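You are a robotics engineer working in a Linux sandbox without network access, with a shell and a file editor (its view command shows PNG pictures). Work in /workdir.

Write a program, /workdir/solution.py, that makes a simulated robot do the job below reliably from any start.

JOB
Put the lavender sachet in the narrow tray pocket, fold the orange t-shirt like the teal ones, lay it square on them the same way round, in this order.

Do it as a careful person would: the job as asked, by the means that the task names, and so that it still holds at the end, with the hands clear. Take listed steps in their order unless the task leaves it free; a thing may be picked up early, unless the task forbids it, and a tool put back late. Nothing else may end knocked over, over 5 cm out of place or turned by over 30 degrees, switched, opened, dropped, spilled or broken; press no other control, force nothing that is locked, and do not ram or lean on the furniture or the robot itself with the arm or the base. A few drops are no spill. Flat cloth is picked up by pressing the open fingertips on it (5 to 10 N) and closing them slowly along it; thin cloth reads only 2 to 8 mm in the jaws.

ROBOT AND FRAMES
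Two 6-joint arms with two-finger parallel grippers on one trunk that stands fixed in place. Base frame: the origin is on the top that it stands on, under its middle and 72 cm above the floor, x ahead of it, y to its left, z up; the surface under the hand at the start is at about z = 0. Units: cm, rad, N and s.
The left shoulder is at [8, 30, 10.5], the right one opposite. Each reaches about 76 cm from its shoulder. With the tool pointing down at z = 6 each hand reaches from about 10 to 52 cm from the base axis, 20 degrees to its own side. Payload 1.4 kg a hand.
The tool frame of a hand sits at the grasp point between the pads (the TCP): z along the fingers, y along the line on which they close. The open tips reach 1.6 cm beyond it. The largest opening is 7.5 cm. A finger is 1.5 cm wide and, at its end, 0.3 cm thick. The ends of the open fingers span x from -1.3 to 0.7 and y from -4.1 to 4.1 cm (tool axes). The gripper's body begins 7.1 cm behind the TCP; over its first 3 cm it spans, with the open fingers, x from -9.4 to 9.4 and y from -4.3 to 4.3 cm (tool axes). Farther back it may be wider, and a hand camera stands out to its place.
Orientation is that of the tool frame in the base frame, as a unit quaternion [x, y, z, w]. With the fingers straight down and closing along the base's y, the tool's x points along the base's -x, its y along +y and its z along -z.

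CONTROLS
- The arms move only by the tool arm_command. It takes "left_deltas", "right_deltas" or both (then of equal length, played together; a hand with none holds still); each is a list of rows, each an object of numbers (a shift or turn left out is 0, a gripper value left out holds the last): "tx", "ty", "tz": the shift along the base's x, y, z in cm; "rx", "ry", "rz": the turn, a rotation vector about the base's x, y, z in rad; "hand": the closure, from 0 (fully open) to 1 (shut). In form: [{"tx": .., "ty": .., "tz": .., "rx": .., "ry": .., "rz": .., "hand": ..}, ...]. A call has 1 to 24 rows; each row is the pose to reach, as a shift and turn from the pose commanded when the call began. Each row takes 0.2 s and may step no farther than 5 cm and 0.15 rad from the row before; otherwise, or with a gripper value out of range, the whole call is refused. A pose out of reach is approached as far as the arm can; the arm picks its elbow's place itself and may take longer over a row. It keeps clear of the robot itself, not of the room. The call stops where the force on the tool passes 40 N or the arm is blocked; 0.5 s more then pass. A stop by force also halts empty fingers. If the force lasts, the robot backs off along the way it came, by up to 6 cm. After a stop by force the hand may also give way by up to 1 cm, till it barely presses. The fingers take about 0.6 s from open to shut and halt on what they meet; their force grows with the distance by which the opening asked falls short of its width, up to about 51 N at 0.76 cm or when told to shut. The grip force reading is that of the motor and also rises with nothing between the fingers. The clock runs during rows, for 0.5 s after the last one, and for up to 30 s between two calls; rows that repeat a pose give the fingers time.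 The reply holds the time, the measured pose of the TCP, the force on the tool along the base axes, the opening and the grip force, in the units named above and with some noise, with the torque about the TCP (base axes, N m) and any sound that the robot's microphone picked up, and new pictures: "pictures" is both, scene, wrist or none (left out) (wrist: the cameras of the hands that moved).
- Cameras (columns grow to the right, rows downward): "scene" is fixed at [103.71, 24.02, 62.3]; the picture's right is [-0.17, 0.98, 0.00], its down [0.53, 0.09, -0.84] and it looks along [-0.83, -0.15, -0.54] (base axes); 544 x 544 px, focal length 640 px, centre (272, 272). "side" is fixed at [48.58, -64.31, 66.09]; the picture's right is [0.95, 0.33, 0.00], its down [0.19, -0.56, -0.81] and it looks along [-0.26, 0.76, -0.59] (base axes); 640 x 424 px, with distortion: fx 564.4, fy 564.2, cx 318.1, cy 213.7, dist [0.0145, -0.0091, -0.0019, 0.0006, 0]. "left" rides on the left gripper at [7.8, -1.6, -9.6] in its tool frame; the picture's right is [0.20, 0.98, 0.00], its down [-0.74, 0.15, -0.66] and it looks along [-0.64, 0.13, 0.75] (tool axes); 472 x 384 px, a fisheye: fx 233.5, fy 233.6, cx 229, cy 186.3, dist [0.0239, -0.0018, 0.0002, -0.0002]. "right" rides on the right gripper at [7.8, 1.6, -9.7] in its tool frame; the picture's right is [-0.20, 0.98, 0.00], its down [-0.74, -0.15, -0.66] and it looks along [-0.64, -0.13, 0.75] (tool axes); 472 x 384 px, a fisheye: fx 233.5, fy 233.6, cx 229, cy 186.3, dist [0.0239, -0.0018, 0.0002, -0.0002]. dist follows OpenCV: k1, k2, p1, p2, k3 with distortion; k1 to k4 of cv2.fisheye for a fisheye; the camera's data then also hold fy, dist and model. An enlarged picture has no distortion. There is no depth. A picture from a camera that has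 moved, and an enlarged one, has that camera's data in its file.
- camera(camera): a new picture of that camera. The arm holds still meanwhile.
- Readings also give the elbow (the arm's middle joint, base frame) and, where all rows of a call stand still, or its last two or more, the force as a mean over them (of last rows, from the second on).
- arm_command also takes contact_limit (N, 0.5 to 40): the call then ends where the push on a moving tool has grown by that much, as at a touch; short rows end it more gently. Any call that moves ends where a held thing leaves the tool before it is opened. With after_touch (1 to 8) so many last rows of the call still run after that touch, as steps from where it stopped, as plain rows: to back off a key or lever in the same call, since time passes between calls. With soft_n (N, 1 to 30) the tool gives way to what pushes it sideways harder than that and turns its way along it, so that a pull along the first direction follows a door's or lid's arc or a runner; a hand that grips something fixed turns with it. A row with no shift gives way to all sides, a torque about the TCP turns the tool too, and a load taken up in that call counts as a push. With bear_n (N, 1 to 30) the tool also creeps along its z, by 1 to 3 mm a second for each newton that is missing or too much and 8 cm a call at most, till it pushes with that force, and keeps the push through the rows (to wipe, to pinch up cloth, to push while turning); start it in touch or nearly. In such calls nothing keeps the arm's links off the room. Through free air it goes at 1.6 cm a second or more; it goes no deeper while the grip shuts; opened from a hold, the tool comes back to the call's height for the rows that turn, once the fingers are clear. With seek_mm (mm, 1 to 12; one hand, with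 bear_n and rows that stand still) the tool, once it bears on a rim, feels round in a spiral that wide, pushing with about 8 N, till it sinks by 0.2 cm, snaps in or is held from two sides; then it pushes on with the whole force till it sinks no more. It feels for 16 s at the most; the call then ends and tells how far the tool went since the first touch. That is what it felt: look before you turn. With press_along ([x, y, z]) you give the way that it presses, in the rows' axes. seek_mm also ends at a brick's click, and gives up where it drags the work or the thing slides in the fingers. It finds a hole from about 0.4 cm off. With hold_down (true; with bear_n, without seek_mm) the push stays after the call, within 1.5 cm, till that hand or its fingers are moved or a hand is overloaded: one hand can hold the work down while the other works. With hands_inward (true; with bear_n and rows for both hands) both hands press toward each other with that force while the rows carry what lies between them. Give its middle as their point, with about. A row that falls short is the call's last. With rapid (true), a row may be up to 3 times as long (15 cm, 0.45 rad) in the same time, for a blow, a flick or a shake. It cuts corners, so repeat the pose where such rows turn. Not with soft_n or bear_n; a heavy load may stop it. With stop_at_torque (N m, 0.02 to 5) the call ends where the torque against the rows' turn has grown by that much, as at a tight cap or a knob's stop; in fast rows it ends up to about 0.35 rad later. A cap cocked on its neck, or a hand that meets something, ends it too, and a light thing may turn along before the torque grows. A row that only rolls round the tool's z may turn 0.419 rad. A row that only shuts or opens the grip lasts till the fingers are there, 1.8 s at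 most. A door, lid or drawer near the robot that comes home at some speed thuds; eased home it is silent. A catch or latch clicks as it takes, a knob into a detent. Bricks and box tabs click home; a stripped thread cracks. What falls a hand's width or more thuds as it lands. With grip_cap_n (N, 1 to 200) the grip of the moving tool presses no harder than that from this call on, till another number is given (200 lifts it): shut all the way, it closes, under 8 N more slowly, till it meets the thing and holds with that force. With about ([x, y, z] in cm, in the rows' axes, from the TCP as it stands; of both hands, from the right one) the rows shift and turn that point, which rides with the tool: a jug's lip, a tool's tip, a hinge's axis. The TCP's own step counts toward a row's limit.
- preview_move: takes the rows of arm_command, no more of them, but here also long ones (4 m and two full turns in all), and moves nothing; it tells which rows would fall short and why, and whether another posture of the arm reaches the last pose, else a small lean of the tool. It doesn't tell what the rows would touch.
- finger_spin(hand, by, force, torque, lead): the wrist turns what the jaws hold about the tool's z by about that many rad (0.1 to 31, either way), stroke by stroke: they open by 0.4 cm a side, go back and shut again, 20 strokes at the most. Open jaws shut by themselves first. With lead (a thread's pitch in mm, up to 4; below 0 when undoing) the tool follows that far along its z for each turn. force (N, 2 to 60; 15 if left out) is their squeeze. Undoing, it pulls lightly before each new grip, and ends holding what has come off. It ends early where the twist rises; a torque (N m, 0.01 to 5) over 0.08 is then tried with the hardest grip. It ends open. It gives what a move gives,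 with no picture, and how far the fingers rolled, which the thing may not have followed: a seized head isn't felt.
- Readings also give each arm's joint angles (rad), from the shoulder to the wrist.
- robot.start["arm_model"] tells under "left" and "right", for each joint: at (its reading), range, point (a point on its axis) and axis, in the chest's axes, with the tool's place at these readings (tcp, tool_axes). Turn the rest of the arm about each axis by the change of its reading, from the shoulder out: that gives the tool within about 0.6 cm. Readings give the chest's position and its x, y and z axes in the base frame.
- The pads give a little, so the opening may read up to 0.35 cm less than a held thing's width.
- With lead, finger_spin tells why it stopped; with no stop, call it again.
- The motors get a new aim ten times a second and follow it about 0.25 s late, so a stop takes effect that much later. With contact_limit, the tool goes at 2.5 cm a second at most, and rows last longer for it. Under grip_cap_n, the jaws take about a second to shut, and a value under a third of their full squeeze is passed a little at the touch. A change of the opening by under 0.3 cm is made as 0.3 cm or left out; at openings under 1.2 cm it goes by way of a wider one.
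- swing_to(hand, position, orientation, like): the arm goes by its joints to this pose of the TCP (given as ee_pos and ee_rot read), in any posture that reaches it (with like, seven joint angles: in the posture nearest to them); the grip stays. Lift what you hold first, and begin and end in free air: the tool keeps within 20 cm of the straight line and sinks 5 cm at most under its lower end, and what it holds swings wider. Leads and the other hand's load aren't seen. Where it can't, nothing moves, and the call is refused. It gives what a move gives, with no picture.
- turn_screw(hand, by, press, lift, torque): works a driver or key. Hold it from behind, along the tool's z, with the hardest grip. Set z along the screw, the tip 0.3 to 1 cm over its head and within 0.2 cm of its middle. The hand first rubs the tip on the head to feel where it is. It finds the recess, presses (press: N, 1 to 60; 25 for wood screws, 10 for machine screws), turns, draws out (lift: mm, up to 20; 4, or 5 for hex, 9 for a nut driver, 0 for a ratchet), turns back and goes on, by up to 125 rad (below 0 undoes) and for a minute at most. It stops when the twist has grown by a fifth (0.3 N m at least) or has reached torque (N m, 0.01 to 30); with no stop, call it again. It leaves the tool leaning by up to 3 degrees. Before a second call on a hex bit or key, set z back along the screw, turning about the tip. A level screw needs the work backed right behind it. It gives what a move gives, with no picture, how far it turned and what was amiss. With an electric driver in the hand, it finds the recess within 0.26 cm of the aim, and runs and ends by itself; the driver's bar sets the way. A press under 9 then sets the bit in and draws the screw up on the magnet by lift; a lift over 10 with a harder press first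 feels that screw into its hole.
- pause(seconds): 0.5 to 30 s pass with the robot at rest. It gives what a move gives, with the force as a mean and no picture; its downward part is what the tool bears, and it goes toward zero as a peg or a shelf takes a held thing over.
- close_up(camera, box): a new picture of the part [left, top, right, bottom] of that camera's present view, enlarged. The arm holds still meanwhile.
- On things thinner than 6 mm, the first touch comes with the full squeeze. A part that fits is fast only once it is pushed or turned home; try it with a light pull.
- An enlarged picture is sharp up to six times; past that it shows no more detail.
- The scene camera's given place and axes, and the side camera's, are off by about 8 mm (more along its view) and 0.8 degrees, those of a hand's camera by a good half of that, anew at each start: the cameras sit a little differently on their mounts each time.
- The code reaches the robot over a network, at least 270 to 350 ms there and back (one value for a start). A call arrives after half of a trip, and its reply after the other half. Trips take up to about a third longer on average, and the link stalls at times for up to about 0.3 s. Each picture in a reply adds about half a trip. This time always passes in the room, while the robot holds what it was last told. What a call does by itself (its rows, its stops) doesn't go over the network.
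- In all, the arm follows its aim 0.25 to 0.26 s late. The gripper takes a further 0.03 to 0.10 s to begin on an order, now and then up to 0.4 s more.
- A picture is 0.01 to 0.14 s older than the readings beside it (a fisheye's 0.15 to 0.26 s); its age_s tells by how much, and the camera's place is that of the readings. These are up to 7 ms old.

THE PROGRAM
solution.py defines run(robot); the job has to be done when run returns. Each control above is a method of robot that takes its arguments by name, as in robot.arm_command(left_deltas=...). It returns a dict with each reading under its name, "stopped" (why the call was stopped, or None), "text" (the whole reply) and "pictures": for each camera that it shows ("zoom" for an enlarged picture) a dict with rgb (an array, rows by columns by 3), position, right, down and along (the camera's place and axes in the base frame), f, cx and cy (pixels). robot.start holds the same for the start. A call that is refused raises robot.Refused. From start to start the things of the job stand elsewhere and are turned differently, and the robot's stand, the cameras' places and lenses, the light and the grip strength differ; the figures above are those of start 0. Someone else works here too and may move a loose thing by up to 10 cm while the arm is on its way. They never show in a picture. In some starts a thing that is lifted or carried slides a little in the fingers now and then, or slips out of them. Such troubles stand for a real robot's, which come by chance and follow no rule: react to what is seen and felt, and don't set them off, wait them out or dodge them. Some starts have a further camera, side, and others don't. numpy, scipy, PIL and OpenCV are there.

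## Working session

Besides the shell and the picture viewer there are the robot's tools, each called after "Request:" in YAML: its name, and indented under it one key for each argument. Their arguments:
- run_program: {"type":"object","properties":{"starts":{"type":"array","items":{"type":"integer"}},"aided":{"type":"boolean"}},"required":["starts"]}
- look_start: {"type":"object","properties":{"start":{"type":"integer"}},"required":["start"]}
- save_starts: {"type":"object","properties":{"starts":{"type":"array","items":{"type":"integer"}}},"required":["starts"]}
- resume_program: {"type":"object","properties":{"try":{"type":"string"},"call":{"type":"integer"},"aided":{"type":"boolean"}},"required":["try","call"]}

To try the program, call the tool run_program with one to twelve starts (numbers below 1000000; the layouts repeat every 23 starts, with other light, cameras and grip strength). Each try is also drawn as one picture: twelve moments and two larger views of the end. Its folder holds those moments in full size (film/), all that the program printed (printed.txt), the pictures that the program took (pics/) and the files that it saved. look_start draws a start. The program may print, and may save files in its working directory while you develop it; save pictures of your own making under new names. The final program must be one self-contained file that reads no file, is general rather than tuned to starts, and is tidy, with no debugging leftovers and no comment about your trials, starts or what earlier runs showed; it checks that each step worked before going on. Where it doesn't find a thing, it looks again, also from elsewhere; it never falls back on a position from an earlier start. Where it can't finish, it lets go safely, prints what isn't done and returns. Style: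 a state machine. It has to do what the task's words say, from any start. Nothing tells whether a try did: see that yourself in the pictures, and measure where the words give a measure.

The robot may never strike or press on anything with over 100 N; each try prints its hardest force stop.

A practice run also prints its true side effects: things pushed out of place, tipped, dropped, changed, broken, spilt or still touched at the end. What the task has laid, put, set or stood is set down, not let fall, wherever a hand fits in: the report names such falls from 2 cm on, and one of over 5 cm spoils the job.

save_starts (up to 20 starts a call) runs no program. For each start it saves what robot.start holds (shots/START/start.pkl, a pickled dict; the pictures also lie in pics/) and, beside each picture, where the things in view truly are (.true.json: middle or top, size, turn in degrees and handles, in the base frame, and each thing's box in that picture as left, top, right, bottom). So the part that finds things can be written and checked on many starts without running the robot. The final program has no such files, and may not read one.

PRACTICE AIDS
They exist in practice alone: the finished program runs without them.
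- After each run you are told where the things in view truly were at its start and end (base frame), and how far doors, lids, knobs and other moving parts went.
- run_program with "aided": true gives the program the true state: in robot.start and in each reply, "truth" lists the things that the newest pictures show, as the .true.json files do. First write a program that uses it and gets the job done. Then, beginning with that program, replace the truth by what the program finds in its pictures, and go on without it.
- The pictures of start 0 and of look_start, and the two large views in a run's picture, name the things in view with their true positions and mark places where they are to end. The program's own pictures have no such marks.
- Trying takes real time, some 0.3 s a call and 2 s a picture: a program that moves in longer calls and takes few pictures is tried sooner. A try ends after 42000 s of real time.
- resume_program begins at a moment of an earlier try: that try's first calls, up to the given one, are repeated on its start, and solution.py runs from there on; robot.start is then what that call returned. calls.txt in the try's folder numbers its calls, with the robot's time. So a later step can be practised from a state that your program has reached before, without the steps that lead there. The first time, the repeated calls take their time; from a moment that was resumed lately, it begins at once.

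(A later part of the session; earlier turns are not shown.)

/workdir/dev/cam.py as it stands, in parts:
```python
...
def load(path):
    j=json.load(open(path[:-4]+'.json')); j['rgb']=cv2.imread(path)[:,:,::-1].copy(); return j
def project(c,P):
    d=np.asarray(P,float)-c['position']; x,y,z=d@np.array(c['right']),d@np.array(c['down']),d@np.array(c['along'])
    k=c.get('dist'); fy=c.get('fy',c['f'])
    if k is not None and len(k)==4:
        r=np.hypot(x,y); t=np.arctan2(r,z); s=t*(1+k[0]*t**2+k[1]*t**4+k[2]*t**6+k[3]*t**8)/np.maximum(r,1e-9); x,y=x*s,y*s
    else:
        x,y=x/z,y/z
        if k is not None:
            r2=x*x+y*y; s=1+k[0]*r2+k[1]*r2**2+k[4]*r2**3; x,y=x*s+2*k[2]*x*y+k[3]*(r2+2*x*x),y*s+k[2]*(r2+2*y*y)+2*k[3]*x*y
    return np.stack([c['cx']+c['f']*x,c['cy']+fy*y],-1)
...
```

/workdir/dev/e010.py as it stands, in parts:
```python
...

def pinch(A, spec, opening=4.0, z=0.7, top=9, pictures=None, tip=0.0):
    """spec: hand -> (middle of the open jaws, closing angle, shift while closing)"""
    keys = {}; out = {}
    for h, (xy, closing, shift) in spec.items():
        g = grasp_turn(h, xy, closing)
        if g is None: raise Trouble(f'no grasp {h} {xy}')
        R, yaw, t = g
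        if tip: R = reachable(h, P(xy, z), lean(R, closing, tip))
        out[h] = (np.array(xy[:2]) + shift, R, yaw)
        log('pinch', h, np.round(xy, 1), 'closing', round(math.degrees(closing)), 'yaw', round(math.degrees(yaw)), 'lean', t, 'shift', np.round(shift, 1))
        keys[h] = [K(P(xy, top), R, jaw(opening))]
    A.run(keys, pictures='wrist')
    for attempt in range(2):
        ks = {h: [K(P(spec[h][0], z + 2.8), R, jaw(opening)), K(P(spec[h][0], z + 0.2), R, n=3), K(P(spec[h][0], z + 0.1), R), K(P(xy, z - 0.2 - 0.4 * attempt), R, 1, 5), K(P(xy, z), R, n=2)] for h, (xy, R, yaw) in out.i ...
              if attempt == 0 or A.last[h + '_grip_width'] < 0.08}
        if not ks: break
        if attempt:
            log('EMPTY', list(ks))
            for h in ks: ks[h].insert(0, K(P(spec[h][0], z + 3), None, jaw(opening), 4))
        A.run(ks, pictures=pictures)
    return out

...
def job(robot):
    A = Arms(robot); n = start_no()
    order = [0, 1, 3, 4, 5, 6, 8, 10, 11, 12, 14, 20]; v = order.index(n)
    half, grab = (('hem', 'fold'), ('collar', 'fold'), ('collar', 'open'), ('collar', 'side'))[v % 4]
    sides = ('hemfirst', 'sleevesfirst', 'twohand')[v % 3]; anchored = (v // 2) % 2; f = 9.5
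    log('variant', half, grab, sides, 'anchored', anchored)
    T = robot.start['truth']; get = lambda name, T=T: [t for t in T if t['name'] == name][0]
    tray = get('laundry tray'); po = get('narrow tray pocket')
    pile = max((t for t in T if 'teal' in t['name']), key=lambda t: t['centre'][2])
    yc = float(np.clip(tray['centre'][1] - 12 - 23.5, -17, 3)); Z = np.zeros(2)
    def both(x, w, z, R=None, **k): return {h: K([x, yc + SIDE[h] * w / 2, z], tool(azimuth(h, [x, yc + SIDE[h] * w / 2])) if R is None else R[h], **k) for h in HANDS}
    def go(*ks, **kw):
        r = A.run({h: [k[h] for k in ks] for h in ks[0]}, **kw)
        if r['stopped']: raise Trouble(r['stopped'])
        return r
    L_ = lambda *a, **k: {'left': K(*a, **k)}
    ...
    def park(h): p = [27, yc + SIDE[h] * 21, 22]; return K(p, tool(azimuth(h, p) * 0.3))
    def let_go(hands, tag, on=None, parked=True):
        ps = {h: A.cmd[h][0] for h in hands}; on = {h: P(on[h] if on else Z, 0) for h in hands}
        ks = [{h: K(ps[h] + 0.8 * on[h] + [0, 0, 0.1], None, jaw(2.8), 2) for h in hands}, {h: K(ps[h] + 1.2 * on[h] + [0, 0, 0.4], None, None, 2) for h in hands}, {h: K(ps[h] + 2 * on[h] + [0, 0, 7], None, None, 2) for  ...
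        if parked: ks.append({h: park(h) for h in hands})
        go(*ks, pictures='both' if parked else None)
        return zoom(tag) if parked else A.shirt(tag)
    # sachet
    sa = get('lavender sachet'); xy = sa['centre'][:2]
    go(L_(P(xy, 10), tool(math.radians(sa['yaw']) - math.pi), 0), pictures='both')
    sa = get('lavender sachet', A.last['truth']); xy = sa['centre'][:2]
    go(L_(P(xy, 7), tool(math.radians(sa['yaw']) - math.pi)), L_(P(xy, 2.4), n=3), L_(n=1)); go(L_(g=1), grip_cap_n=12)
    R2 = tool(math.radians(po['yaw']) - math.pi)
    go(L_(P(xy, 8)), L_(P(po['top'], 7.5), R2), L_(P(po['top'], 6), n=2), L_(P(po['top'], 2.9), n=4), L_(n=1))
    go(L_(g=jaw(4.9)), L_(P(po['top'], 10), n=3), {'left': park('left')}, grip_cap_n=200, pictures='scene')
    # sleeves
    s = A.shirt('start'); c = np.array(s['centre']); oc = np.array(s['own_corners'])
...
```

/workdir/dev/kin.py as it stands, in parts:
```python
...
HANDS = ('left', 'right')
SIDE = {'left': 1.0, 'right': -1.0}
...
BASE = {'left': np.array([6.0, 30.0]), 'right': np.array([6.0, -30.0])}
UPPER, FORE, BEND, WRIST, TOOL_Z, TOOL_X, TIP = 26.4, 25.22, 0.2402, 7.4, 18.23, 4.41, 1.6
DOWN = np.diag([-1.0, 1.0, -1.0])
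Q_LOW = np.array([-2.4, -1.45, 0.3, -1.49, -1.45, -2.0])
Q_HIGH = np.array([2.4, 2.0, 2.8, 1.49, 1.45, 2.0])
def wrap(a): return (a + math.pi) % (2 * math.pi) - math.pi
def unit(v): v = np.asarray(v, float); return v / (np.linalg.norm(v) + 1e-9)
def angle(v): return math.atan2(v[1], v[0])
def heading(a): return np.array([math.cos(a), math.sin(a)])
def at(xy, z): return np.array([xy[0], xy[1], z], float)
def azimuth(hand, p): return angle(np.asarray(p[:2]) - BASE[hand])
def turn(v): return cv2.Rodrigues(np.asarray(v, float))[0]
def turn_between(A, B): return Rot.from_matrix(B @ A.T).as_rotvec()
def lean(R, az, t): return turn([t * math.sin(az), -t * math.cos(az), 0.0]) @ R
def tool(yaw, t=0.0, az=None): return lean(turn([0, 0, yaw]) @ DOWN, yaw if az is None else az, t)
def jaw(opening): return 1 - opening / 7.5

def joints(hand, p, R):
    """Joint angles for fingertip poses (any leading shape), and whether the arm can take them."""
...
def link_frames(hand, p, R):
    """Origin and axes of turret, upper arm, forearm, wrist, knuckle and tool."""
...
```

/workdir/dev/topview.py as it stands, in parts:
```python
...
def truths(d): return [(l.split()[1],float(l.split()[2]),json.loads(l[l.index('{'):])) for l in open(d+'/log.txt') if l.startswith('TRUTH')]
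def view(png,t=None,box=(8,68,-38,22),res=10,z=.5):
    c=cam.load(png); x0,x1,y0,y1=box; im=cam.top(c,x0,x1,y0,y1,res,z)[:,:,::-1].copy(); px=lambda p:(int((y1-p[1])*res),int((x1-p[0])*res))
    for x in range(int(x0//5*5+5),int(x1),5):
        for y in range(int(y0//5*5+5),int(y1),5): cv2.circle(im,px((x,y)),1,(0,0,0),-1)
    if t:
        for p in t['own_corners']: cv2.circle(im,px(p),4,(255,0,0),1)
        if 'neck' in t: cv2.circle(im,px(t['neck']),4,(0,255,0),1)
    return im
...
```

View /tmp/a.png

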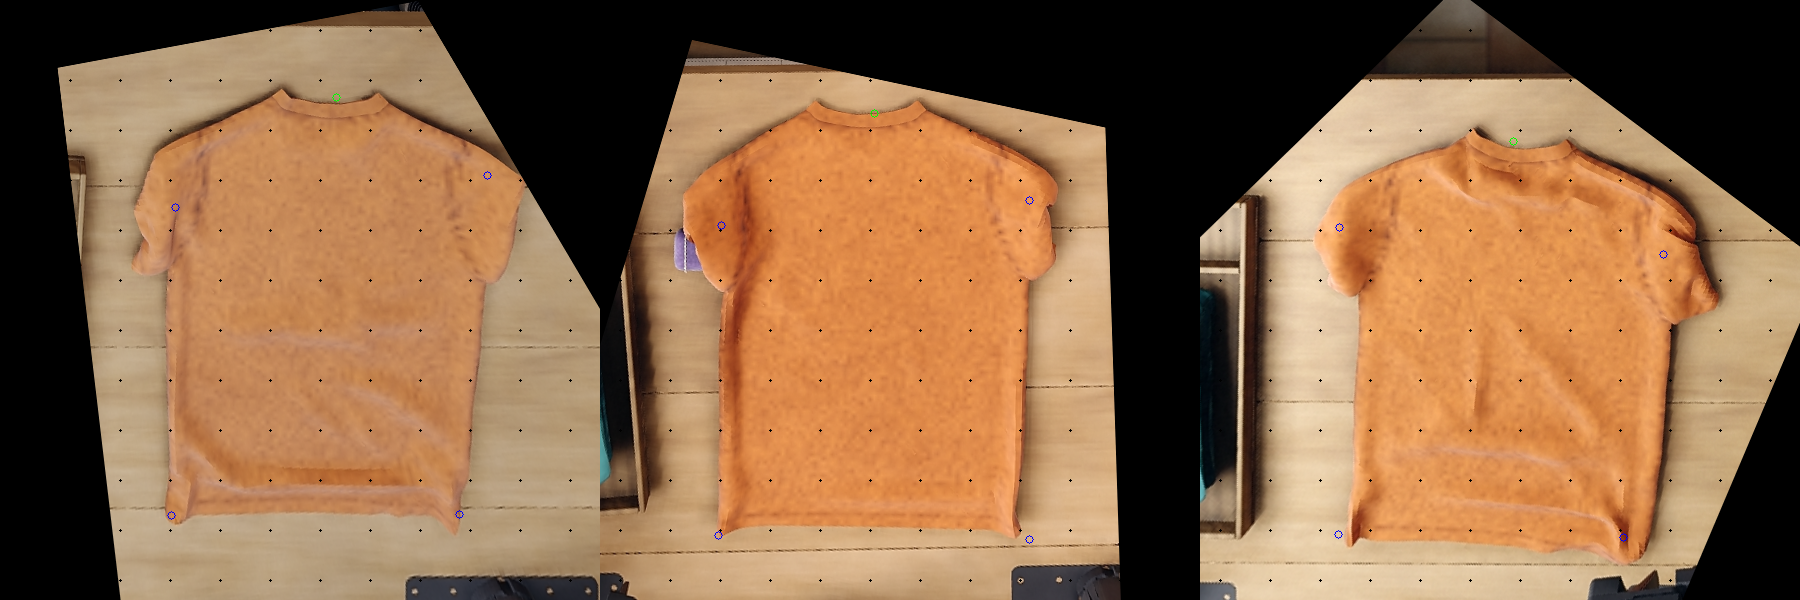

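```bash
cd /workdir; cat >> dev/kin.py <<'E'

# Spheres that cover an arm: link, place in the link's axes, radius. The last is the hand's camera.
SPHERES = np.array([
    (0, 0, 0, -8.5, 4.6), (0, 2.5, 0, 0.6, 4.7), (0, 7.9, 0, -4.1, 1.9),
    (1, 0, 0, 3.1, 5.1), (1, 0.6, 0, 8.7, 3.7), (1, 0, 0, 15, 3.6), (1, 0, 0, 20, 3.4), (1, 0, 0, 26.4, 4.3),
    (2, -4, 0, 5, 3.3), (2, -3, 0, 10, 3.3), (2, -2, 0, 15, 2.8), (2, -1, 0, 20, 2.6), (2, 0, 3, 25.2, 3), (2, 0, -3, 25.2, 3),
    (3, -4, 0, 2.5, 2.8), (3, -4.7, 0, 7.4, 2.8), (3, -8.5, 0, 7.6, 3), (4, 0, 0, 0.5, 3), (4, 0, 0, 4.2, 2.8),
    (5, 0, 2.6, -1.4, 0.7), (5, 0, -2.6, -1.4, 0.7), (5, -2.4, 3, -4.6, 1.4), (5, -2.4, -3, -4.6, 1.4),
    (5, -7.6, 2.9, -9.8, 2.1), (5, -7.6, -2.9, -9.8, 2.1), (5, -1.2, 3.3, -9.4, 2), (5, -1.2, -3.3, -9.4, 2),
    (5, 3.7, -1.1, -14.3, 1.3), (5, 7.7, -1.7, -12, 1.8)])
LINK, RADIUS = SPHERES[:, 0].astype(int), SPHERES[:, 4]
BULK = np.arange(len(SPHERES)) >= len(SPHERES) - 6
_steps = [np.mgrid[-n:n + 1, -n:n + 1, -n:n + 1].reshape(3, -1).T * step for n, step in ((7, 0.035), (14, 0.11))]
_nudges = np.vstack([_steps[0], _steps[1][np.linalg.norm(_steps[1], axis=1) > 0.25]])
NUDGES = Rot.from_rotvec(_nudges[np.argsort(np.linalg.norm(_nudges, axis=1), kind='stable')]).as_matrix()

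def spheres(hand, p, R):
    origin, axes = link_frames(hand, p, R)
    local = SPHERES[:, 1:4].copy()
    local[-2:, 1] *= SIDE[hand]
    return origin[..., LINK, :] + (axes[..., LINK, :, :] @ local[..., None])[..., 0]

def gap(a, b, of_a, of_b):
    d = np.linalg.norm(a[..., of_a, None, :] - b[..., None, of_b, :], axis=-1)
    return (d - RADIUS[of_a][:, None] - RADIUS[of_b]).min((-1, -2))

def gap_between_arms(left, right): return gap(spheres('left', *left), spheres('right', *right), LINK >= 1, LINK >= 1)

class Space:
    """Tells which hand poses are within reach and clear of the robot, the table and the tray."""
    def __init__(self): self.blocks = []
    def height(self, xy):
        z = np.zeros(xy.shape[:-1])
        for centre, along, length, width, top in self.blocks:
            d = xy - centre
            inside = (abs(d @ along) < length / 2 + 1.5) & (abs(d @ [-along[1], along[0]]) < width / 2 + 1.5)
            z = np.maximum(z, top * inside)
        return z
    def allows(self, hand, p, R, margin=0.0):
        q, ok = joints(hand, p, R)
        ok = ok & ((q > Q_LOW + margin) & (q < Q_HIGH - margin)).all(-1)
        if ok.any():
            c = spheres(hand, np.broadcast_to(p, R.shape[:-1])[ok], R[ok])
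            bulk = c[:, BULK]
            ok[ok] = ((gap(c, c, LINK == 5, np.arange(6)) > 0.7 + 5 * margin)
                      & (bulk[..., 2] - RADIUS[BULK] > self.height(bulk[..., :2]) + 0.3).all(-1))
        return ok
    def fit(self, hand, p, R, margin=0.0):
        """The allowed orientation nearest to R."""
        for a, b in ((0, 1), (1, 150), (150, 900), (900, 3000), (3000, 8000), (8000, 15000)):
            ok = self.allows(hand, p, NUDGES[a:b] @ R, margin)
            if ok.any(): return NUDGES[a + ok.argmax()] @ R
        raise Trouble(f'the {hand} hand cannot reach {np.round(p, 1)}')
    def grasp(self, hand, xy, closing, tilt=0.0, z=0.0):
        """Orientation with level fingertips that closes as nearly along `closing` as the arm allows."""
        swerve, half, t = (v.ravel() for v in np.meshgrid(np.arange(-1.2, 1.21, 0.08), (-1, 1), np.arange(0, 0.81, 0.08)))
        yaw = closing + swerve + half * math.pi / 2
        R = Rot.from_euler('ZY', np.c_[yaw, -t]).as_matrix() @ DOWN
        cost = abs(swerve) + np.where(t < tilt, 3, 0.8) * abs(t - tilt) + 0.1 * abs(wrap(yaw - azimuth(hand, xy)))
        for i in np.array_split(np.argsort(cost), [20, 120]):
            ok = self.allows(hand, at(xy, z - 0.6), R[i], 0.03) & self.allows(hand, at(xy, z + 2.5), R[i], 0.03)
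            if ok.any(): return R[i[ok.argmax()]]
        raise Trouble(f'the {hand} hand cannot grasp at {np.round(xy, 1)}')

class Trouble(Exception): pass
class Slipped(Trouble): pass
E
cat > dev/arms.py <<'E'

_log = None
def log(*a):
    global _log
    if _log is None: _log = open('log.txt', 'w')
    print(*a, file=_log, flush=True)
def start_no(): return int(os.getcwd().split('start')[-1].split('_')[0])

def to(p=None, R=None, jaws=None, rows=1): return p, R, jaws, rows

class Arms:
    def __init__(self, robot):
        self.robot, self.last, self.space = robot, dict(robot.start), Space()
        self.aim = {h: self.pose(h) for h in HANDS}
        self.jaws = {h: 7.5 for h in HANDS}
    def pose(self, h):
        R = Rot.from_quat(self.last[h + '_ee_rot']).as_matrix()
        return np.array(self.last[h + '_ee_pos'], float) + TIP * R[:, 2], R
    def width(self, h): return self.last[h + '_grip_width']
    def line(self, h, start, end, n):
        f = np.arange(1, n + 1) / n
        ps = start[0] + f[:, None] * (end[0] - start[0])
        Rs = Rot.from_rotvec(f[:, None] * turn_between(start[1], end[1])).as_matrix() @ start[1]
        for i in np.nonzero(~self.space.allows(h, ps, Rs))[0]:
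            Rs[i] = self.space.fit(h, ps[i], Rs[i])
        return list(zip(ps, Rs, start[2] + f * (end[2] - start[2])))
    def plan(self, steps, stride):
        hands = [h for h in HANDS if any(h in s for s in steps)]
        rows = {h: [(*self.aim[h], self.jaws[h])] for h in hands}
        for step in steps:
            ends, n = {}, 1
            for h in hands:
                p, R, jaws, count = step.get(h, to())
                p0, R0, jaws0 = rows[h][-1]
                if p is not None or R is not None:
                    p = p0 if p is None else np.asarray(p, float)
                    R = self.space.fit(h, p, R0 if R is None else R, 0.02)
                else:
                    p, R = p0, R0
                ends[h] = (p, R, jaws0 if jaws is None else jaws)
                n = max(n, count, math.ceil(np.linalg.norm(p - p0) / stride), math.ceil(np.linalg.norm(turn_between(R0, R)) / 0.14))
            for h in hands: rows[h] += self.line(h, rows[h][-1], ends[h], n)
        out = {h: [] for h in hands}
        for i in range(1, len(rows[hands[0]])):
            turns = {h: turn_between(rows[h][i - 1][1], rows[h][i][1]) for h in hands}
            n = max(math.ceil(np.linalg.norm(v) / 0.148) for v in turns.values()) or 1
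            for h in hands:
                (p0, R0, j0), (p1, _, j1) = rows[h][i - 1], rows[h][i]
                out[h] += [(p0 + (p1 - p0) * k / n, turn(turns[h] * k / n) @ R0, j0 + (j1 - j0) * k / n) for k in range(1, n + 1)]
        return out
    def clearance(self, rows):
        poses = [tuple(np.array([r[k] for r in rows[h]]) for k in (0, 1)) if h in rows else self.aim[h] for h in HANDS]
        return gap_between_arms(*poses)
    def send(self, rows, **options):
        args = {}
        for h, poses in rows.items():
            p0, R0 = self.aim[h]
            values = [(*(p - TIP * R[:, 2] - p0 + TIP * R0[:, 2]), *turn_between(R0, R), np.clip(jaw(jaws), 0, 1)) for p, R, jaws in poses]
            args[h + '_deltas'] = [dict(zip(('tx', 'ty', 'tz', 'rx', 'ry', 'rz', 'hand'), map(float, v))) for v in values]
        t = time.time(); g = self.clearance(rows).min()
        r = self.robot.arm_command(**args, **options)
        self.last.update(r)
        off = bool(r['stopped']) or 'out of reach' in r['text']
        for h, poses in rows.items():
            self.jaws[h] = poses[-1][2]
            self.aim[h] = self.pose(h) if off else poses[-1][:2]
        msg = ' '.join(f"{h[0]} cmd{np.round(rs[-1][0],1)} at{np.round(self.pose(h)[0],1)} Fz{r[h+'_force'][2]} w{r[h+'_grip_width']}" for h, rs in rows.items())
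        extra = [l for l in r['text'].split('\n') if l and not l.startswith(('time_s', 'left_', 'right_', 'chest', 'left joints allow', 'right joints allow'))]
        log(f"[{r['time_s']:.1f} real {time.time()-t:.0f}] n{len(poses)} gap{g:.1f} {msg} {extra or ''}")
        return off
    def move(self, *steps, stride=4.7, pictures=None, **options):
        rows = self.plan(steps, stride)
        total = len(next(iter(rows.values())))
        for i in range(0, total, 24):
            more = {'pictures': pictures} if pictures and i + 24 >= total else {}
            if self.send({h: rows[h][i:i + 24] for h in rows}, **options, **more):
                raise Trouble(self.last['stopped'] or 'fell short')
E
cat > dev/e012.py <<'E'

def run(robot):
    try: job(robot)
    except Trouble as e: log('TROUBLE', e); print('trouble', e)

ORDER = [0, 1, 2, 3, 4, 5, 8, 10, 12, 14, 15, 20]
def job(robot):
    A = Arms(robot); v = ORDER.index(start_no())
    relay = (0, 9, 12)[v % 3]; first = ('sleeve', 'hem')[v % 2]; half = ('collar', 'hem')[(v // 2) % 2]; f = 9.3
    log('variant relay', relay, 'first', first, 'half', half)
    T = robot.start['truth']; get = lambda name, T=T: [t for t in T if t['name'] == name][0]
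    tray = get('laundry tray'); po = get('narrow tray pocket')
    pile = max((t for t in T if 'teal' in t['name']), key=lambda t: t['centre'][2])
    pu = heading(math.radians(pile['yaw'] - 90)); pa = np.array([-pu[1], pu[0]]); pc = np.array(pile['centre'][:2])
    A.space.blocks = [(np.array(tray['centre'][:2]), pu, 33.6, 24, 2.4), (pc, pu, 22.9, 18.9, 4.8)]
    yc = float(np.clip(tray['centre'][1] - 12 - 23.5, -17, 3))
    def shirt(tag):
        if hasattr(robot, 'shirt'): return robot.shirt(tag, yc, half)
        t = [t for t in A.last['truth'] if 'orange' in t['name']][0]; log('TRUTH', tag, A.last['time_s'], json.dumps(t)); return t
    def zoom(tag):
        s = shirt(tag); p = A.last['pictures']['scene']
        c = np.array(s['corners'] + s['own_corners']) - p['position']; zz = c @ p['along']
        u = p['cx'] + p['f'] * (c @ p['right']) / zz; w = p['cy'] + p['f'] * (c @ p['down']) / zz
        robot.close_up(camera='scene', box=[int(max(0, u.min() - 35)), int(max(0, w.min() - 35)), int(min(543, u.max() + 35)), int(min(543, w.max() + 35))])
        return s
    def go(*steps, **k):
        try: A.move(*steps, **k)
        except Trouble as e:
            if 'left the tool' not in str(e): raise
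            log('SLIP?'); 
            if not k.pop('pinching', False): raise
    L = lambda *a, **k: {'left': to(*a, **k)}
    def both(x, w, z, R=None, **k): return {h: to([x, yc + SIDE[h] * w / 2, z], tool(azimuth(h, [x, yc + SIDE[h] * w / 2])) if R is None else R[h], **k) for h in HANDS}
    def park(h): p = [27, yc + SIDE[h] * 24, 19]; return to(p, tool(azimuth(h, p) * 0.3))
    def pinch(spec, opening=4.0, bite=3.3, tilt=0.0, top=7, pictures=None):
        """spec: hand -> (edge point, inward direction)"""
        mid = {h: e + (bite - opening / 2) * n for h, (e, n) in spec.items()}
        R = {h: A.space.grasp(h, mid[h], angle(spec[h][1]), tilt) for h in spec}
        for h in spec: log('pinch', h, np.round(mid[h], 1), 'closing', round(math.degrees(angle(spec[h][1]))), 'got', round(math.degrees(angle(R[h][:, 1]))), 'z', R[h][:, 2].round(2))
        go({h: to(at(mid[h], top), R[h], opening) for h in spec}, pictures='wrist')
        for attempt in range(2):
            hands = [h for h in spec if attempt == 0 or A.width(h) < 0.08]
            if not hands: break
            if attempt: log('EMPTY', hands)
            keys = [(1.6, opening, 4)] * attempt + [(1.9 + (opening > 4.9) * 2, opening, 1), (-0.7, opening, 3), (-0.8, opening, 1), (-1.1 - 0.4 * attempt, 0, 5), (-0.9, 0, 2)]
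            try: A.move(*[{h: to(at(mid[h], z), R[h], j, n) for h in hands} for z, j, n in keys], pictures=pictures)
            except Trouble as e:
                log('pinch stop', e); A.move({h: to(at(mid[h], -0.8), R[h], 0, 3) for h in hands})
        return mid, R
    def let_go(on, tag, wipe=2.5, jaws=2.8, look=True):
        ps = {h: A.aim[h][0] for h in on}; d = {h: at(on[h], 0) for h in on}
        ks = [{h: to(ps[h] + min(wipe, 1.0) * d[h] + [0, 0, 0.1], None, jaws, 3) for h in on}, {h: to(ps[h] + wipe * d[h] + [0, 0, 0.3], None, None, 2) for h in on}, {h: to(ps[h] + (wipe + 0.7) * d[h] + [0, 0, 7], None, None, 2) for h in on}]
        ks.append({h: park(h) for h in on})
        go(*ks, pictures='both')
        return zoom(tag) if look else shirt(tag)
    def arc(ends, height, endz, R, n=6, stride=3.0):
        st = {h: A.aim[h][0][:2] for h in ends}; R0 = {h: A.aim[h][1] for h in ends}; ks = []
        for k in range(1, n + 1):
            t = k * math.pi / n
            ks.append({h: to(at(st[h] + (ends[h] - st[h]) * (1 - math.cos(t)) / 2, 0.2 + (endz - 0.2) * k / n + height * math.sin(t)), turn(turn_between(R0[h], R[h]) * k / n) @ R0[h]) for h in ends})
        go(*ks, stride=stride)
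    # sachet
    sa = get('lavender sachet')
    for attempt in range(3):
        go(L(at(sa['centre'], 8.5), tool(math.radians(sa['yaw']) - math.pi), 7.5), pictures='both')
        sa = get('lavender sachet', A.last['truth']); xy = sa['centre'][:2]
        go(L(at(xy, 5.4), tool(math.radians(sa['yaw']) - math.pi)), L(at(xy, 0.6), rows=3), L()); go(L(jaws=0), grip_cap_n=12)
        if A.width('left') > 3: break
        go(L(at(xy, 9), None, 7.5), {'left': park('left')}, pictures='both'); sa = get('lavender sachet', A.last['truth'])
    go(L(at(xy, 6.4)), L(at(po['top'], 5.9), tool(math.radians(po['yaw']) - math.pi)), L(at(po['top'], 4.4), rows=2), L(at(po['top'], 1.3), rows=4), L())
    go(L(jaws=4.9), L(at(po['top'], 8.5), rows=3), {'left': park('left')}, grip_cap_n=200, pictures='scene')
    # sleeves
    s = shirt('start'); c = np.array(s['centre']); oc = np.array(s['own_corners']); d = unit(c[:2] - oc[2, :2])
    go({'right': to([30, yc - 24, 19], tool(0))})
    mid, R = pinch({'left': (oc[2, :2], d)}, bite=3.5, top=11.5)
    go(L(at(mid['left'], 4.5), rows=2), L([32, yc + 10, 16.5], tool(-0.6)), L([33, yc + 15, 28.5], tool(-0.5)), pictures='scene')
    s = zoom('one'); c = np.array(s['centre']); oc = np.array(s['own_corners']); d = unit(c[:2] - oc[3, :2])
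    mid, R = pinch({'right': (oc[3, :2], d)}, bite=3.4)
    go({'right': to(at(mid['right'], 4.5), rows=2)}, both(28, 34, 30.5), both(24, 41, 38.5), pictures='scene'); shirt('hang')
    go(both(30, 41, 27.5), both(43, 41, 12.5), both(55, 41, 2.0))
    s = let_go({h: np.zeros(2) for h in HANDS}, 'spread')
    # hem
    oc = np.array(s['own_corners']); hem = {'left': oc[1, :2], 'right': oc[0, :2]}
    a = unit(hem['left'] - hem['right']); u = np.array([a[1], -a[0]])
    n = {h: unit(0.5 * u - SIDE[h] * a) for h in HANDS}
    mid, R = pinch({h: (hem[h] + 0.7 * u, n[h]) for h in HANDS})
    w = 26.5; xh = max(16.0, 6 + math.sqrt(max(0, 14 ** 2 - max(0, yc - w / 2 + 30) ** 2)))
    Rend = {h: A.space.grasp(h, [xh, yc + SIDE[h] * w / 2], math.pi / 2 - SIDE[h] * 0.2, z=2) for h in HANDS}
    go({h: to(at(mid[h] + 2 * u, 5.5), rows=2) for h in HANDS}, both(42, w, 28.5), both(56, w, 46), both(57, w, 46, rows=2),
       both(xh + 37, w, 39), both(xh + 18, w, 17.5), both(xh + 6, w, 5.5, Rend), both(xh, w, 1.4, Rend))
    s = let_go({h: np.zeros(2) for h in HANDS}, 'flat')
    def frame(s):
        oc = np.array(s['own_corners'])[:, :2]; m = (oc[0] + oc[1]) / 2; nk = np.array(s['neck'][:2]); u = unit(nk - m)
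        return m, nk, u, np.array([-u[1], u[0]]), oc
    m, nk, u, a, oc = frame(s)
    if relay:
        n = {h: -unit(u + SIDE[h] * 0.42 * a) for h in HANDS}
        mid, R = pinch({h: (nk + SIDE[h] * relay * a - (4.0 + 0.5 * (relay - 12)) * u, n[h]) for h in HANDS}, opening=3.5, bite=2.8, tilt=0.45 if relay < 10 else 0.25)
        key = lambda back, z, **k: {h: to(at(mid[h] - back * u + SIDE[h] * 0.3 * a, z), R[h], **k) for h in HANDS}
        go(key(2, 4, rows=2), key(19, 24), key(19, 25, rows=3), pictures='scene'); shirt('shoulderhang')
        go(key(10, 13), key(3, 5), key(-0.5, 1.3), stride=3.5)
        s = let_go({h: u for h in HANDS}, 'relaid', wipe=1.0); m, nk, u, a, oc = frame(s)
    # side folds
    def side_fold(h, edge, lateral, bite, opening, endz, tag):
        inw = -SIDE[h] * a; mid, R = pinch({h: (edge, inw)}, opening=opening, bite=bite)
        end = mid[h] + inw * ((mid[h] - m) @ a * SIDE[h] - (2 * f - (lateral - bite)))
        arc({h: end}, max(3.2, 0.36 * np.linalg.norm(end - mid[h])), endz, {h: lean(R[h], angle(-inw), 0.45)})
        return let_go({h: inw}, tag + h)
    for part in (first, 'hem' if first == 'sleeve' else 'sleeve'):
        for h in HANDS:
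            oc = np.array(s['own_corners'])[:, :2]; sg = SIDE[h]
            if part == 'sleeve':
                tip = oc[2 if sg > 0 else 3]; t = sg * (tip - m) @ a; lat = t - 1.5 if t > 20.5 else max(t + 1.0, min(19.5, t + 3.3)); log('sleeve', h, 'tip', round(t, 1), 'edge', round(lat, 1))
                s = side_fold(h, nk - 13.5 * u + sg * lat * a, lat, 2.8, 3.6, 1.7, 'sleeve')
            else:
                c = oc[1 if sg > 0 else 0]; t = sg * (c - m) @ a; log('hem corner', h, round(t, 1))
                if t > f + 0.7: s = side_fold(h, c + 3.5 * u, 15.3, 2.5, 3.2, 1.2, 'hem')
    # half fold
    nk = np.array(s['neck'][:2]); g = 7.4; length = 42.0
    if half == 'collar': n = {h: -unit(u + SIDE[h] * 0.42 * a) for h in HANDS}; e = nk - 1.6 * u; bite = 4.0; end = nk - (length - 0.4) * u; way = -u
    else: n = {h: unit(u + SIDE[h] * 0.42 * a) for h in HANDS}; e = m - 0.5 * u; bite = 3.5; end = nk - (length - 33.3) * u; way = u
    mid, R = pinch({h: (e + SIDE[h] * (g + (0.8 if half == 'collar' else -0.6)) * a, n[h]) for h in HANDS}, opening=bite + 0.8, bite=bite, tilt=0.5)
    ends = {h: mid[h] + u * ((end - mid[h]) @ u) for h in HANDS}
    arc(ends, 0.3 * np.linalg.norm(ends['left'] - mid['left']), 3.0, R, 8, 3.5)
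    s = let_go({h: way for h in HANDS}, 'half')
    # transfer
    q = np.array(s['corners'])[:, :2]; al = np.sort((q - m) @ -way)[2:]; e = m - way * (al.mean() + al.max()) / 2
    log('fold end', np.round(e, 1), 'lateral', np.round((q - m) @ a, 1), 'along', np.round((q - m) @ u, 1))
    n = {h: unit(way - SIDE[h] * 0.42 * a * (way @ u)) for h in HANDS}
    mid, R = pinch({h: (e + SIDE[h] * (g + 0.7 * (half == 'collar') - 0.7 * (half == 'hem')) * a, n[h]) for h in HANDS}, opening=5.4, bite=4.2, tilt=0.52, top=8, pictures='both')
    span = np.linalg.norm(mid['left'] - mid['right']); R2 = {h: turn([0, 0, angle(pu) - angle(u)]) @ R[h] for h in HANDS}
    centre = (mid['left'] + mid['right']) / 2; near = pc - 11.7 * pu; hang = 20.0; top = 4.8
    def over(p, z, axis, R, **k): return {h: to(at(p + SIDE[h] * span / 2 * axis, z), R[h], **k) for h in HANDS}
    def on_pile(d, z, **k):
        while np.linalg.norm(near + d * pu + span / 2 * pa - BASE['left']) < 8 + 0.2 * z: d += 0.25
        return over(near + d * pu, top + z, pa, R2, **k)
    go(over(centre + way * 1.0, 5, a, R, rows=3), over(centre + way * 5, 16, a, R), over(centre + way * 7, top + hang + 3, a, R), over((centre + way * 7 + near) / 2 + 2 * pu, top + hang + 3, pa, R2), on_pile(-1, hang + 3), on_pile(-1, hang + 2.5, rows=4), stride=3.2, pictures='scene'); zoom('carry')
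    go(on_pile(-0.5, hang), on_pile(7, hang - 7), on_pile(15, 5.5), on_pile(19.6, 2.4), stride=2.2, pictures='scene')
    ps = {h: A.aim[h] for h in HANDS}; d = at(pu, 0)
    go({h: to(ps[h][0] + 1.0 * d + [0, 0, 0.3], None, 3.5, 3) for h in HANDS}, {h: to(ps[h][0] + 2 * d + [0, 0, 1.0], rows=2) for h in HANDS},
       {h: to(ps[h][0] + 2 * d + [0, 0, 4] - 4 * ps[h][1][:, 2]) for h in HANDS}, {'left': to([24, pc[1] + 10, 24], tool(0.3)), 'right': to([30, pc[1] - 30, 20], tool(0.6))}, pictures='both')
    s = zoom('end'); log('PILE', json.dumps([t for t in A.last['truth'] if 'teal' in t['name']]))
E
cat > dev/mock1.py <<'E'
"""Kinematic stand-in: checks row limits, reach and clearance; shirt truth is scripted."""
import sys,pickle,json,os,time,numpy as np
from scipy.spatial.transform import Rotation as Rot
sys.path[:0]=['/workdir']
import solution as S
class Mock:
    class Refused(Exception): pass
    def __init__(s,n):
        s.start=pickle.load(open(f'/workdir/shots/{n}/start.pkl','rb')); s.start['truth']=json.load(open(f'/workdir/shots/{n}/pics/000_scene.true.json'))['things']
        s.t=0; s.cmd={h:(np.array(s.start[h+'_ee_pos']),Rot.from_quat(s.start[h+'_ee_rot'])) for h in S.HANDS}; s.tag=''; s.notes={}; s.q={}
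    def arm_command(s,pictures=None,**k):
        r={'stopped':None,'text':'','pictures':s.start['pictures'],'truth':s.start['truth']}; old=dict(s.cmd); n=max(len(k.get(h+'_deltas',[])) for h in old); assert n<=24
        for i in range(n):
            tips={}
            for h in old:
                if h+'_deltas' in k:
                    w=k[h+'_deltas'][i]; p=old[h][0]+[w['tx'],w['ty'],w['tz']]; R=Rot.from_rotvec([w['rx'],w['ry'],w['rz']])*old[h][1]
                    assert np.linalg.norm(p-s.cmd[h][0])<=5 and (R*s.cmd[h][1].inv()).magnitude()<=.15; s.cmd[h]=(p,R)
                M=s.cmd[h][1].as_matrix(); tips[h]=(s.cmd[h][0]+1.6*M[:,2],M); q,ok=S.joints(h,*tips[h])
                if not ok: s.notes[s.tag+' reach '+h[0]]=tips[h][0].round(0).tolist()
                if h in s.q and abs(q-s.q[h]).max()>.45: s.notes[s.tag+' jump '+h[0]]=round(abs(q-s.q[h]).max(),2)
                s.q[h]=q
            g=S.gap_between_arms(tips['left'],tips['right'])
            if g<1.5: s.notes[s.tag+' gap']=min(round(float(g),1),s.notes.get(s.tag+' gap',9))
        for h in old: r.update({h+'_ee_pos':s.cmd[h][0].round(2).tolist(),h+'_ee_rot':s.cmd[h][1].as_quat(),h+'_force':[0,0,0],h+'_grip_width':4.0})
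        s.t+=n*.2+.9; r['time_s']=s.t; return r
    def close_up(s,**k): s.t+=.55
    def shirt(s,tag,yc,half):
        s.tag=tag; t=dict([t for t in s.start['truth'] if 'orange' in t['name']][0]); x=max(16.0,6+np.sqrt(max(0,14**2-max(0,yc+16.75)**2)))-1.5
        if tag=='one': t.update(own_corners=[[0,0,0]]*3+[[25,yc-2,0]],centre=[33,yc+8,5])
        elif tag=='spread': t.update(own_corners=[[30,yc-15,0],[30,yc+15,0],[50,20,0],[50,-20,0]])
        elif tag!='start':
            x0,L=(x,42) if tag!='half' else (x-5,22.5) if half=='collar' else (x+19.3,23)
            t.update(own_corners=[[x,yc-15.5,0],[x,yc+15.5,0],[x+31,yc+22,0],[x+31,yc-22,0]],neck=[x+42,yc,0],corners=[[x0,yc-9,0],[x0,yc+9,0],[x0+L,yc+9,0],[x0+L,yc-9,0]])
        return t
if __name__=='__main__':
    os.chdir('/tmp')
    for n in ([int(a) for a in sys.argv[1:]] or S.ORDER):
        S.start_no=lambda:n; m=Mock(n); t=time.time(); S.run(m); print(n,'sim',round(m.t),'cpu',round(time.time()-t,1),m.tag,m.notes)
E
cat dev/kin.py dev/arms.py dev/e012.py > solution.py; python dev/mock1.py
```

```text
trouble the left hand cannot reach [18.1 38.3 27.8]
0 sim 132 cpu 1.0 half {'hemright gap': 1.1}
1 sim 175 cpu 1.0 end {'start gap': 0.8, 'half reach l': [21.0, 34.0, 28.0]}
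trouble the left hand cannot reach [56.  -1.4 46. ]
2 sim 50 cpu 0.3 spread {}
trouble the left hand cannot reach [17.6 35.1 27.8]
3 sim 136 cpu 1.0 half {}
trouble the left hand cannot reach [17.5 38.3 27.8]
4 sim 149 cpu 1.0 half {'hemright gap': 0.6}
5 sim 168 cpu 1.3 end {}
trouble the left hand cannot reach [17.4 35.5 27.8]
8 sim 135 cpu 0.8 half {}
10 sim 173 cpu 0.9 end {}
12 sim 170 cpu 0.9 end {}
14 sim 156 cpu 0.9 end {}
15 sim 179 cpu 0.9 end {'half gap': -2.2, 'half reach l': [18.0, 44.0, 28.0], 'half jump l': np.float64(0.55), 'carry gap': -2.2, 'carry reach l': [17.0, 51.0, 21.0], 'carry jump l': np.float64(5.99)}
20 sim 170 cpu 0.9 end {'half gap': 0.5, 'carry gap': -0.4}
```

```bash
cd /workdir; cat > /tmp/x.py <<'E'
import sys; sys.path.insert(0,'/workdir/dev')
from kin import *
sp=Space()
g=np.arange(-1.5,1.51,.05); LX,LY=np.meshgrid(g,g); lv=np.stack([LY.ravel(),-LX.ravel(),0*LX.ravel()],-1); Ls=Rot.from_rotvec(lv).as_matrix(); t=np.hypot(LX,LY).ravel()
for xy in [(15,32.2),(17.3,27.2),(19.9,26.8),(18,38),(19.5,38),(21,38),(17,43.4),(14,53),(17,48)]:
    for z in (26.5,23,18):
      out=[]
      for yaw in (-90,-60,-30,0,30,60,90):
        R=Ls@tool(np.radians(yaw)); ok=sp.allows('left',np.array([*xy,z],float),R); i=np.argmin(np.where(ok,t,9))
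        out.append('%d:(%.2f,%.2f)'%(yaw,LX.ravel()[i],LY.ravel()[i]) if ok.any() else '%d:-'%yaw)
      print(xy,z,' '.join(out))
E
python /tmp/x.py
```

```text
(15, 32.2) 26.5 -90:- -60:- -30:- 0:- 30:- 60:- 90:-
(15, 32.2) 23 -90:- -60:- -30:- 0:- 30:- 60:- 90:-
(15, 32.2) 18 -90:- -60:- -30:- 0:(0.55,0.10) 30:- 60:- 90:-
(17.3, 27.2) 26.5 -90:- -60:- -30:- 0:- 30:- 60:- 90:-
(17.3, 27.2) 23 -90:- -60:- -30:(0.65,-0.20) 0:(0.65,-0.10) 30:- 60:- 90:-
(17.3, 27.2) 18 -90:(0.45,-0.25) -60:(0.40,-0.15) -30:(0.40,-0.10) 0:(0.40,-0.05) 30:(0.45,0.00) 60:(0.50,0.00) 90:-
(19.9, 26.8) 26.5 -90:(0.65,-0.35) -60:(0.65,-0.25) -30:(0.65,-0.20) 0:(0.70,-0.10) 30:(0.70,-0.05) 60:(0.75,0.00) 90:-
(19.9, 26.8) 23 -90:(0.55,-0.25) -60:(0.50,-0.25) -30:(0.55,-0.10) 0:(0.55,-0.05) 30:(0.55,-0.05) 60:(0.60,0.00) 90:(0.65,0.00)
(19.9, 26.8) 18 -90:(0.30,-0.20) -60:(0.30,-0.05) -30:(0.30,0.00) 0:(0.30,0.00) 30:(0.30,0.00) 60:(0.35,0.00) 90:(0.40,0.00)
(18, 38) 26.5 -90:- -60:- -30:(0.65,0.25) 0:(0.60,0.35) 30:(0.55,0.40) 60:(0.50,0.50) 90:(0.50,0.50)
(18, 38) 23 -90:- -60:(0.60,0.15) -30:(0.55,0.20) 0:(0.50,0.25) 30:(0.45,0.30) 60:(0.45,0.30) 90:(0.40,0.40)
(18, 38) 18 -90:(0.45,0.10) -60:(0.35,0.15) -30:(0.30,0.10) 0:(0.25,0.15) 30:(0.20,0.20) 60:(0.20,0.20) 90:(0.25,0.20)
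(19.5, 38) 26.5 -90:- -60:(0.65,0.20) -30:(0.60,0.25) 0:(0.60,0.25) 30:(0.55,0.35) 60:(0.50,0.40) 90:(0.50,0.45)
(19.5, 38) 23 -90:(0.55,0.15) -60:(0.55,0.10) -30:(0.50,0.15) 0:(0.45,0.20) 30:(0.40,0.30) 60:(0.40,0.30) 90:(0.40,0.35)
(19.5, 38) 18 -90:(0.35,0.15) -60:(0.30,0.10) -30:(0.25,0.10) 0:(0.20,0.15) 30:(0.20,0.15) 60:(0.20,0.15) 90:(0.20,0.20)
(21, 38) 26.5 -90:(0.65,0.15) -60:(0.60,0.15) -30:(0.60,0.15) 0:(0.55,0.25) 30:(0.55,0.25) 60:(0.50,0.35) 90:(0.50,0.35)
(21, 38) 23 -90:(0.50,0.15) -60:(0.45,0.20) -30:(0.45,0.15) 0:(0.40,0.25) 30:(0.40,0.25) 60:(0.40,0.25) 90:(0.40,0.25)
(21, 38) 18 -90:(0.30,0.10) -60:(0.25,0.10) -30:(0.20,0.10) 0:(0.20,0.10) 30:(0.20,0.05) 60:(0.20,0.10) 90:(0.20,0.10)
(17, 43.4) 26.5 -90:(0.50,0.55) -60:(0.50,0.40) -30:(0.45,0.45) 0:(0.45,0.40) 30:(0.45,0.40) 60:(0.40,0.45) 90:(0.35,0.50)
(17, 43.4) 23 -90:(0.40,0.50) -60:(0.40,0.30) -30:(0.35,0.35) 0:(0.35,0.30) 30:(0.35,0.30) 60:(0.35,0.30) 90:(0.30,0.35)
(17, 43.4) 18 -90:(0.20,0.35) -60:(0.20,0.20) -30:(0.20,0.15) 0:(0.15,0.15) 30:(0.15,0.15) 60:(0.15,0.15) 90:(0.15,0.15)
(14, 53) 26.5 -90:(-0.45,1.10) -60:(0.05,0.50) -30:(0.25,0.40) 0:(0.25,0.40) 30:(0.15,0.45) 60:(0.20,0.45) 90:(0.20,0.45)
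(14, 53) 23 -90:(-0.45,0.90) -60:(0.00,0.40) -30:(0.15,0.30) 0:(0.15,0.30) 30:(0.05,0.35) 60:(0.05,0.35) 90:(0.05,0.35)
(14, 53) 18 -90:(-0.55,0.70) -60:(-0.10,0.20) -30:(0.10,0.10) 0:(0.10,0.10) 30:(0.10,0.10) 60:(0.10,0.10) 90:(0.10,0.10)
(17, 48) 26.5 -90:(0.15,0.75) -60:(0.40,0.35) -30:(0.40,0.35) 0:(0.35,0.40) 30:(0.35,0.40) 60:(0.35,0.40) 90:(0.20,0.50)
(17, 48) 23 -90:(0.05,0.65) -60:(0.25,0.30) -30:(0.25,0.30) 0:(0.25,0.30) 30:(0.15,0.35) 60:(0.15,0.35) 90:(0.15,0.35)
(17, 48) 18 -90:(-0.05,0.55) -60:(0.05,0.20) -30:(0.15,0.10) 0:(0.05,0.15) 30:(0.05,0.15) 60:(0.05,0.15) 90:(0.05,0.15)
```

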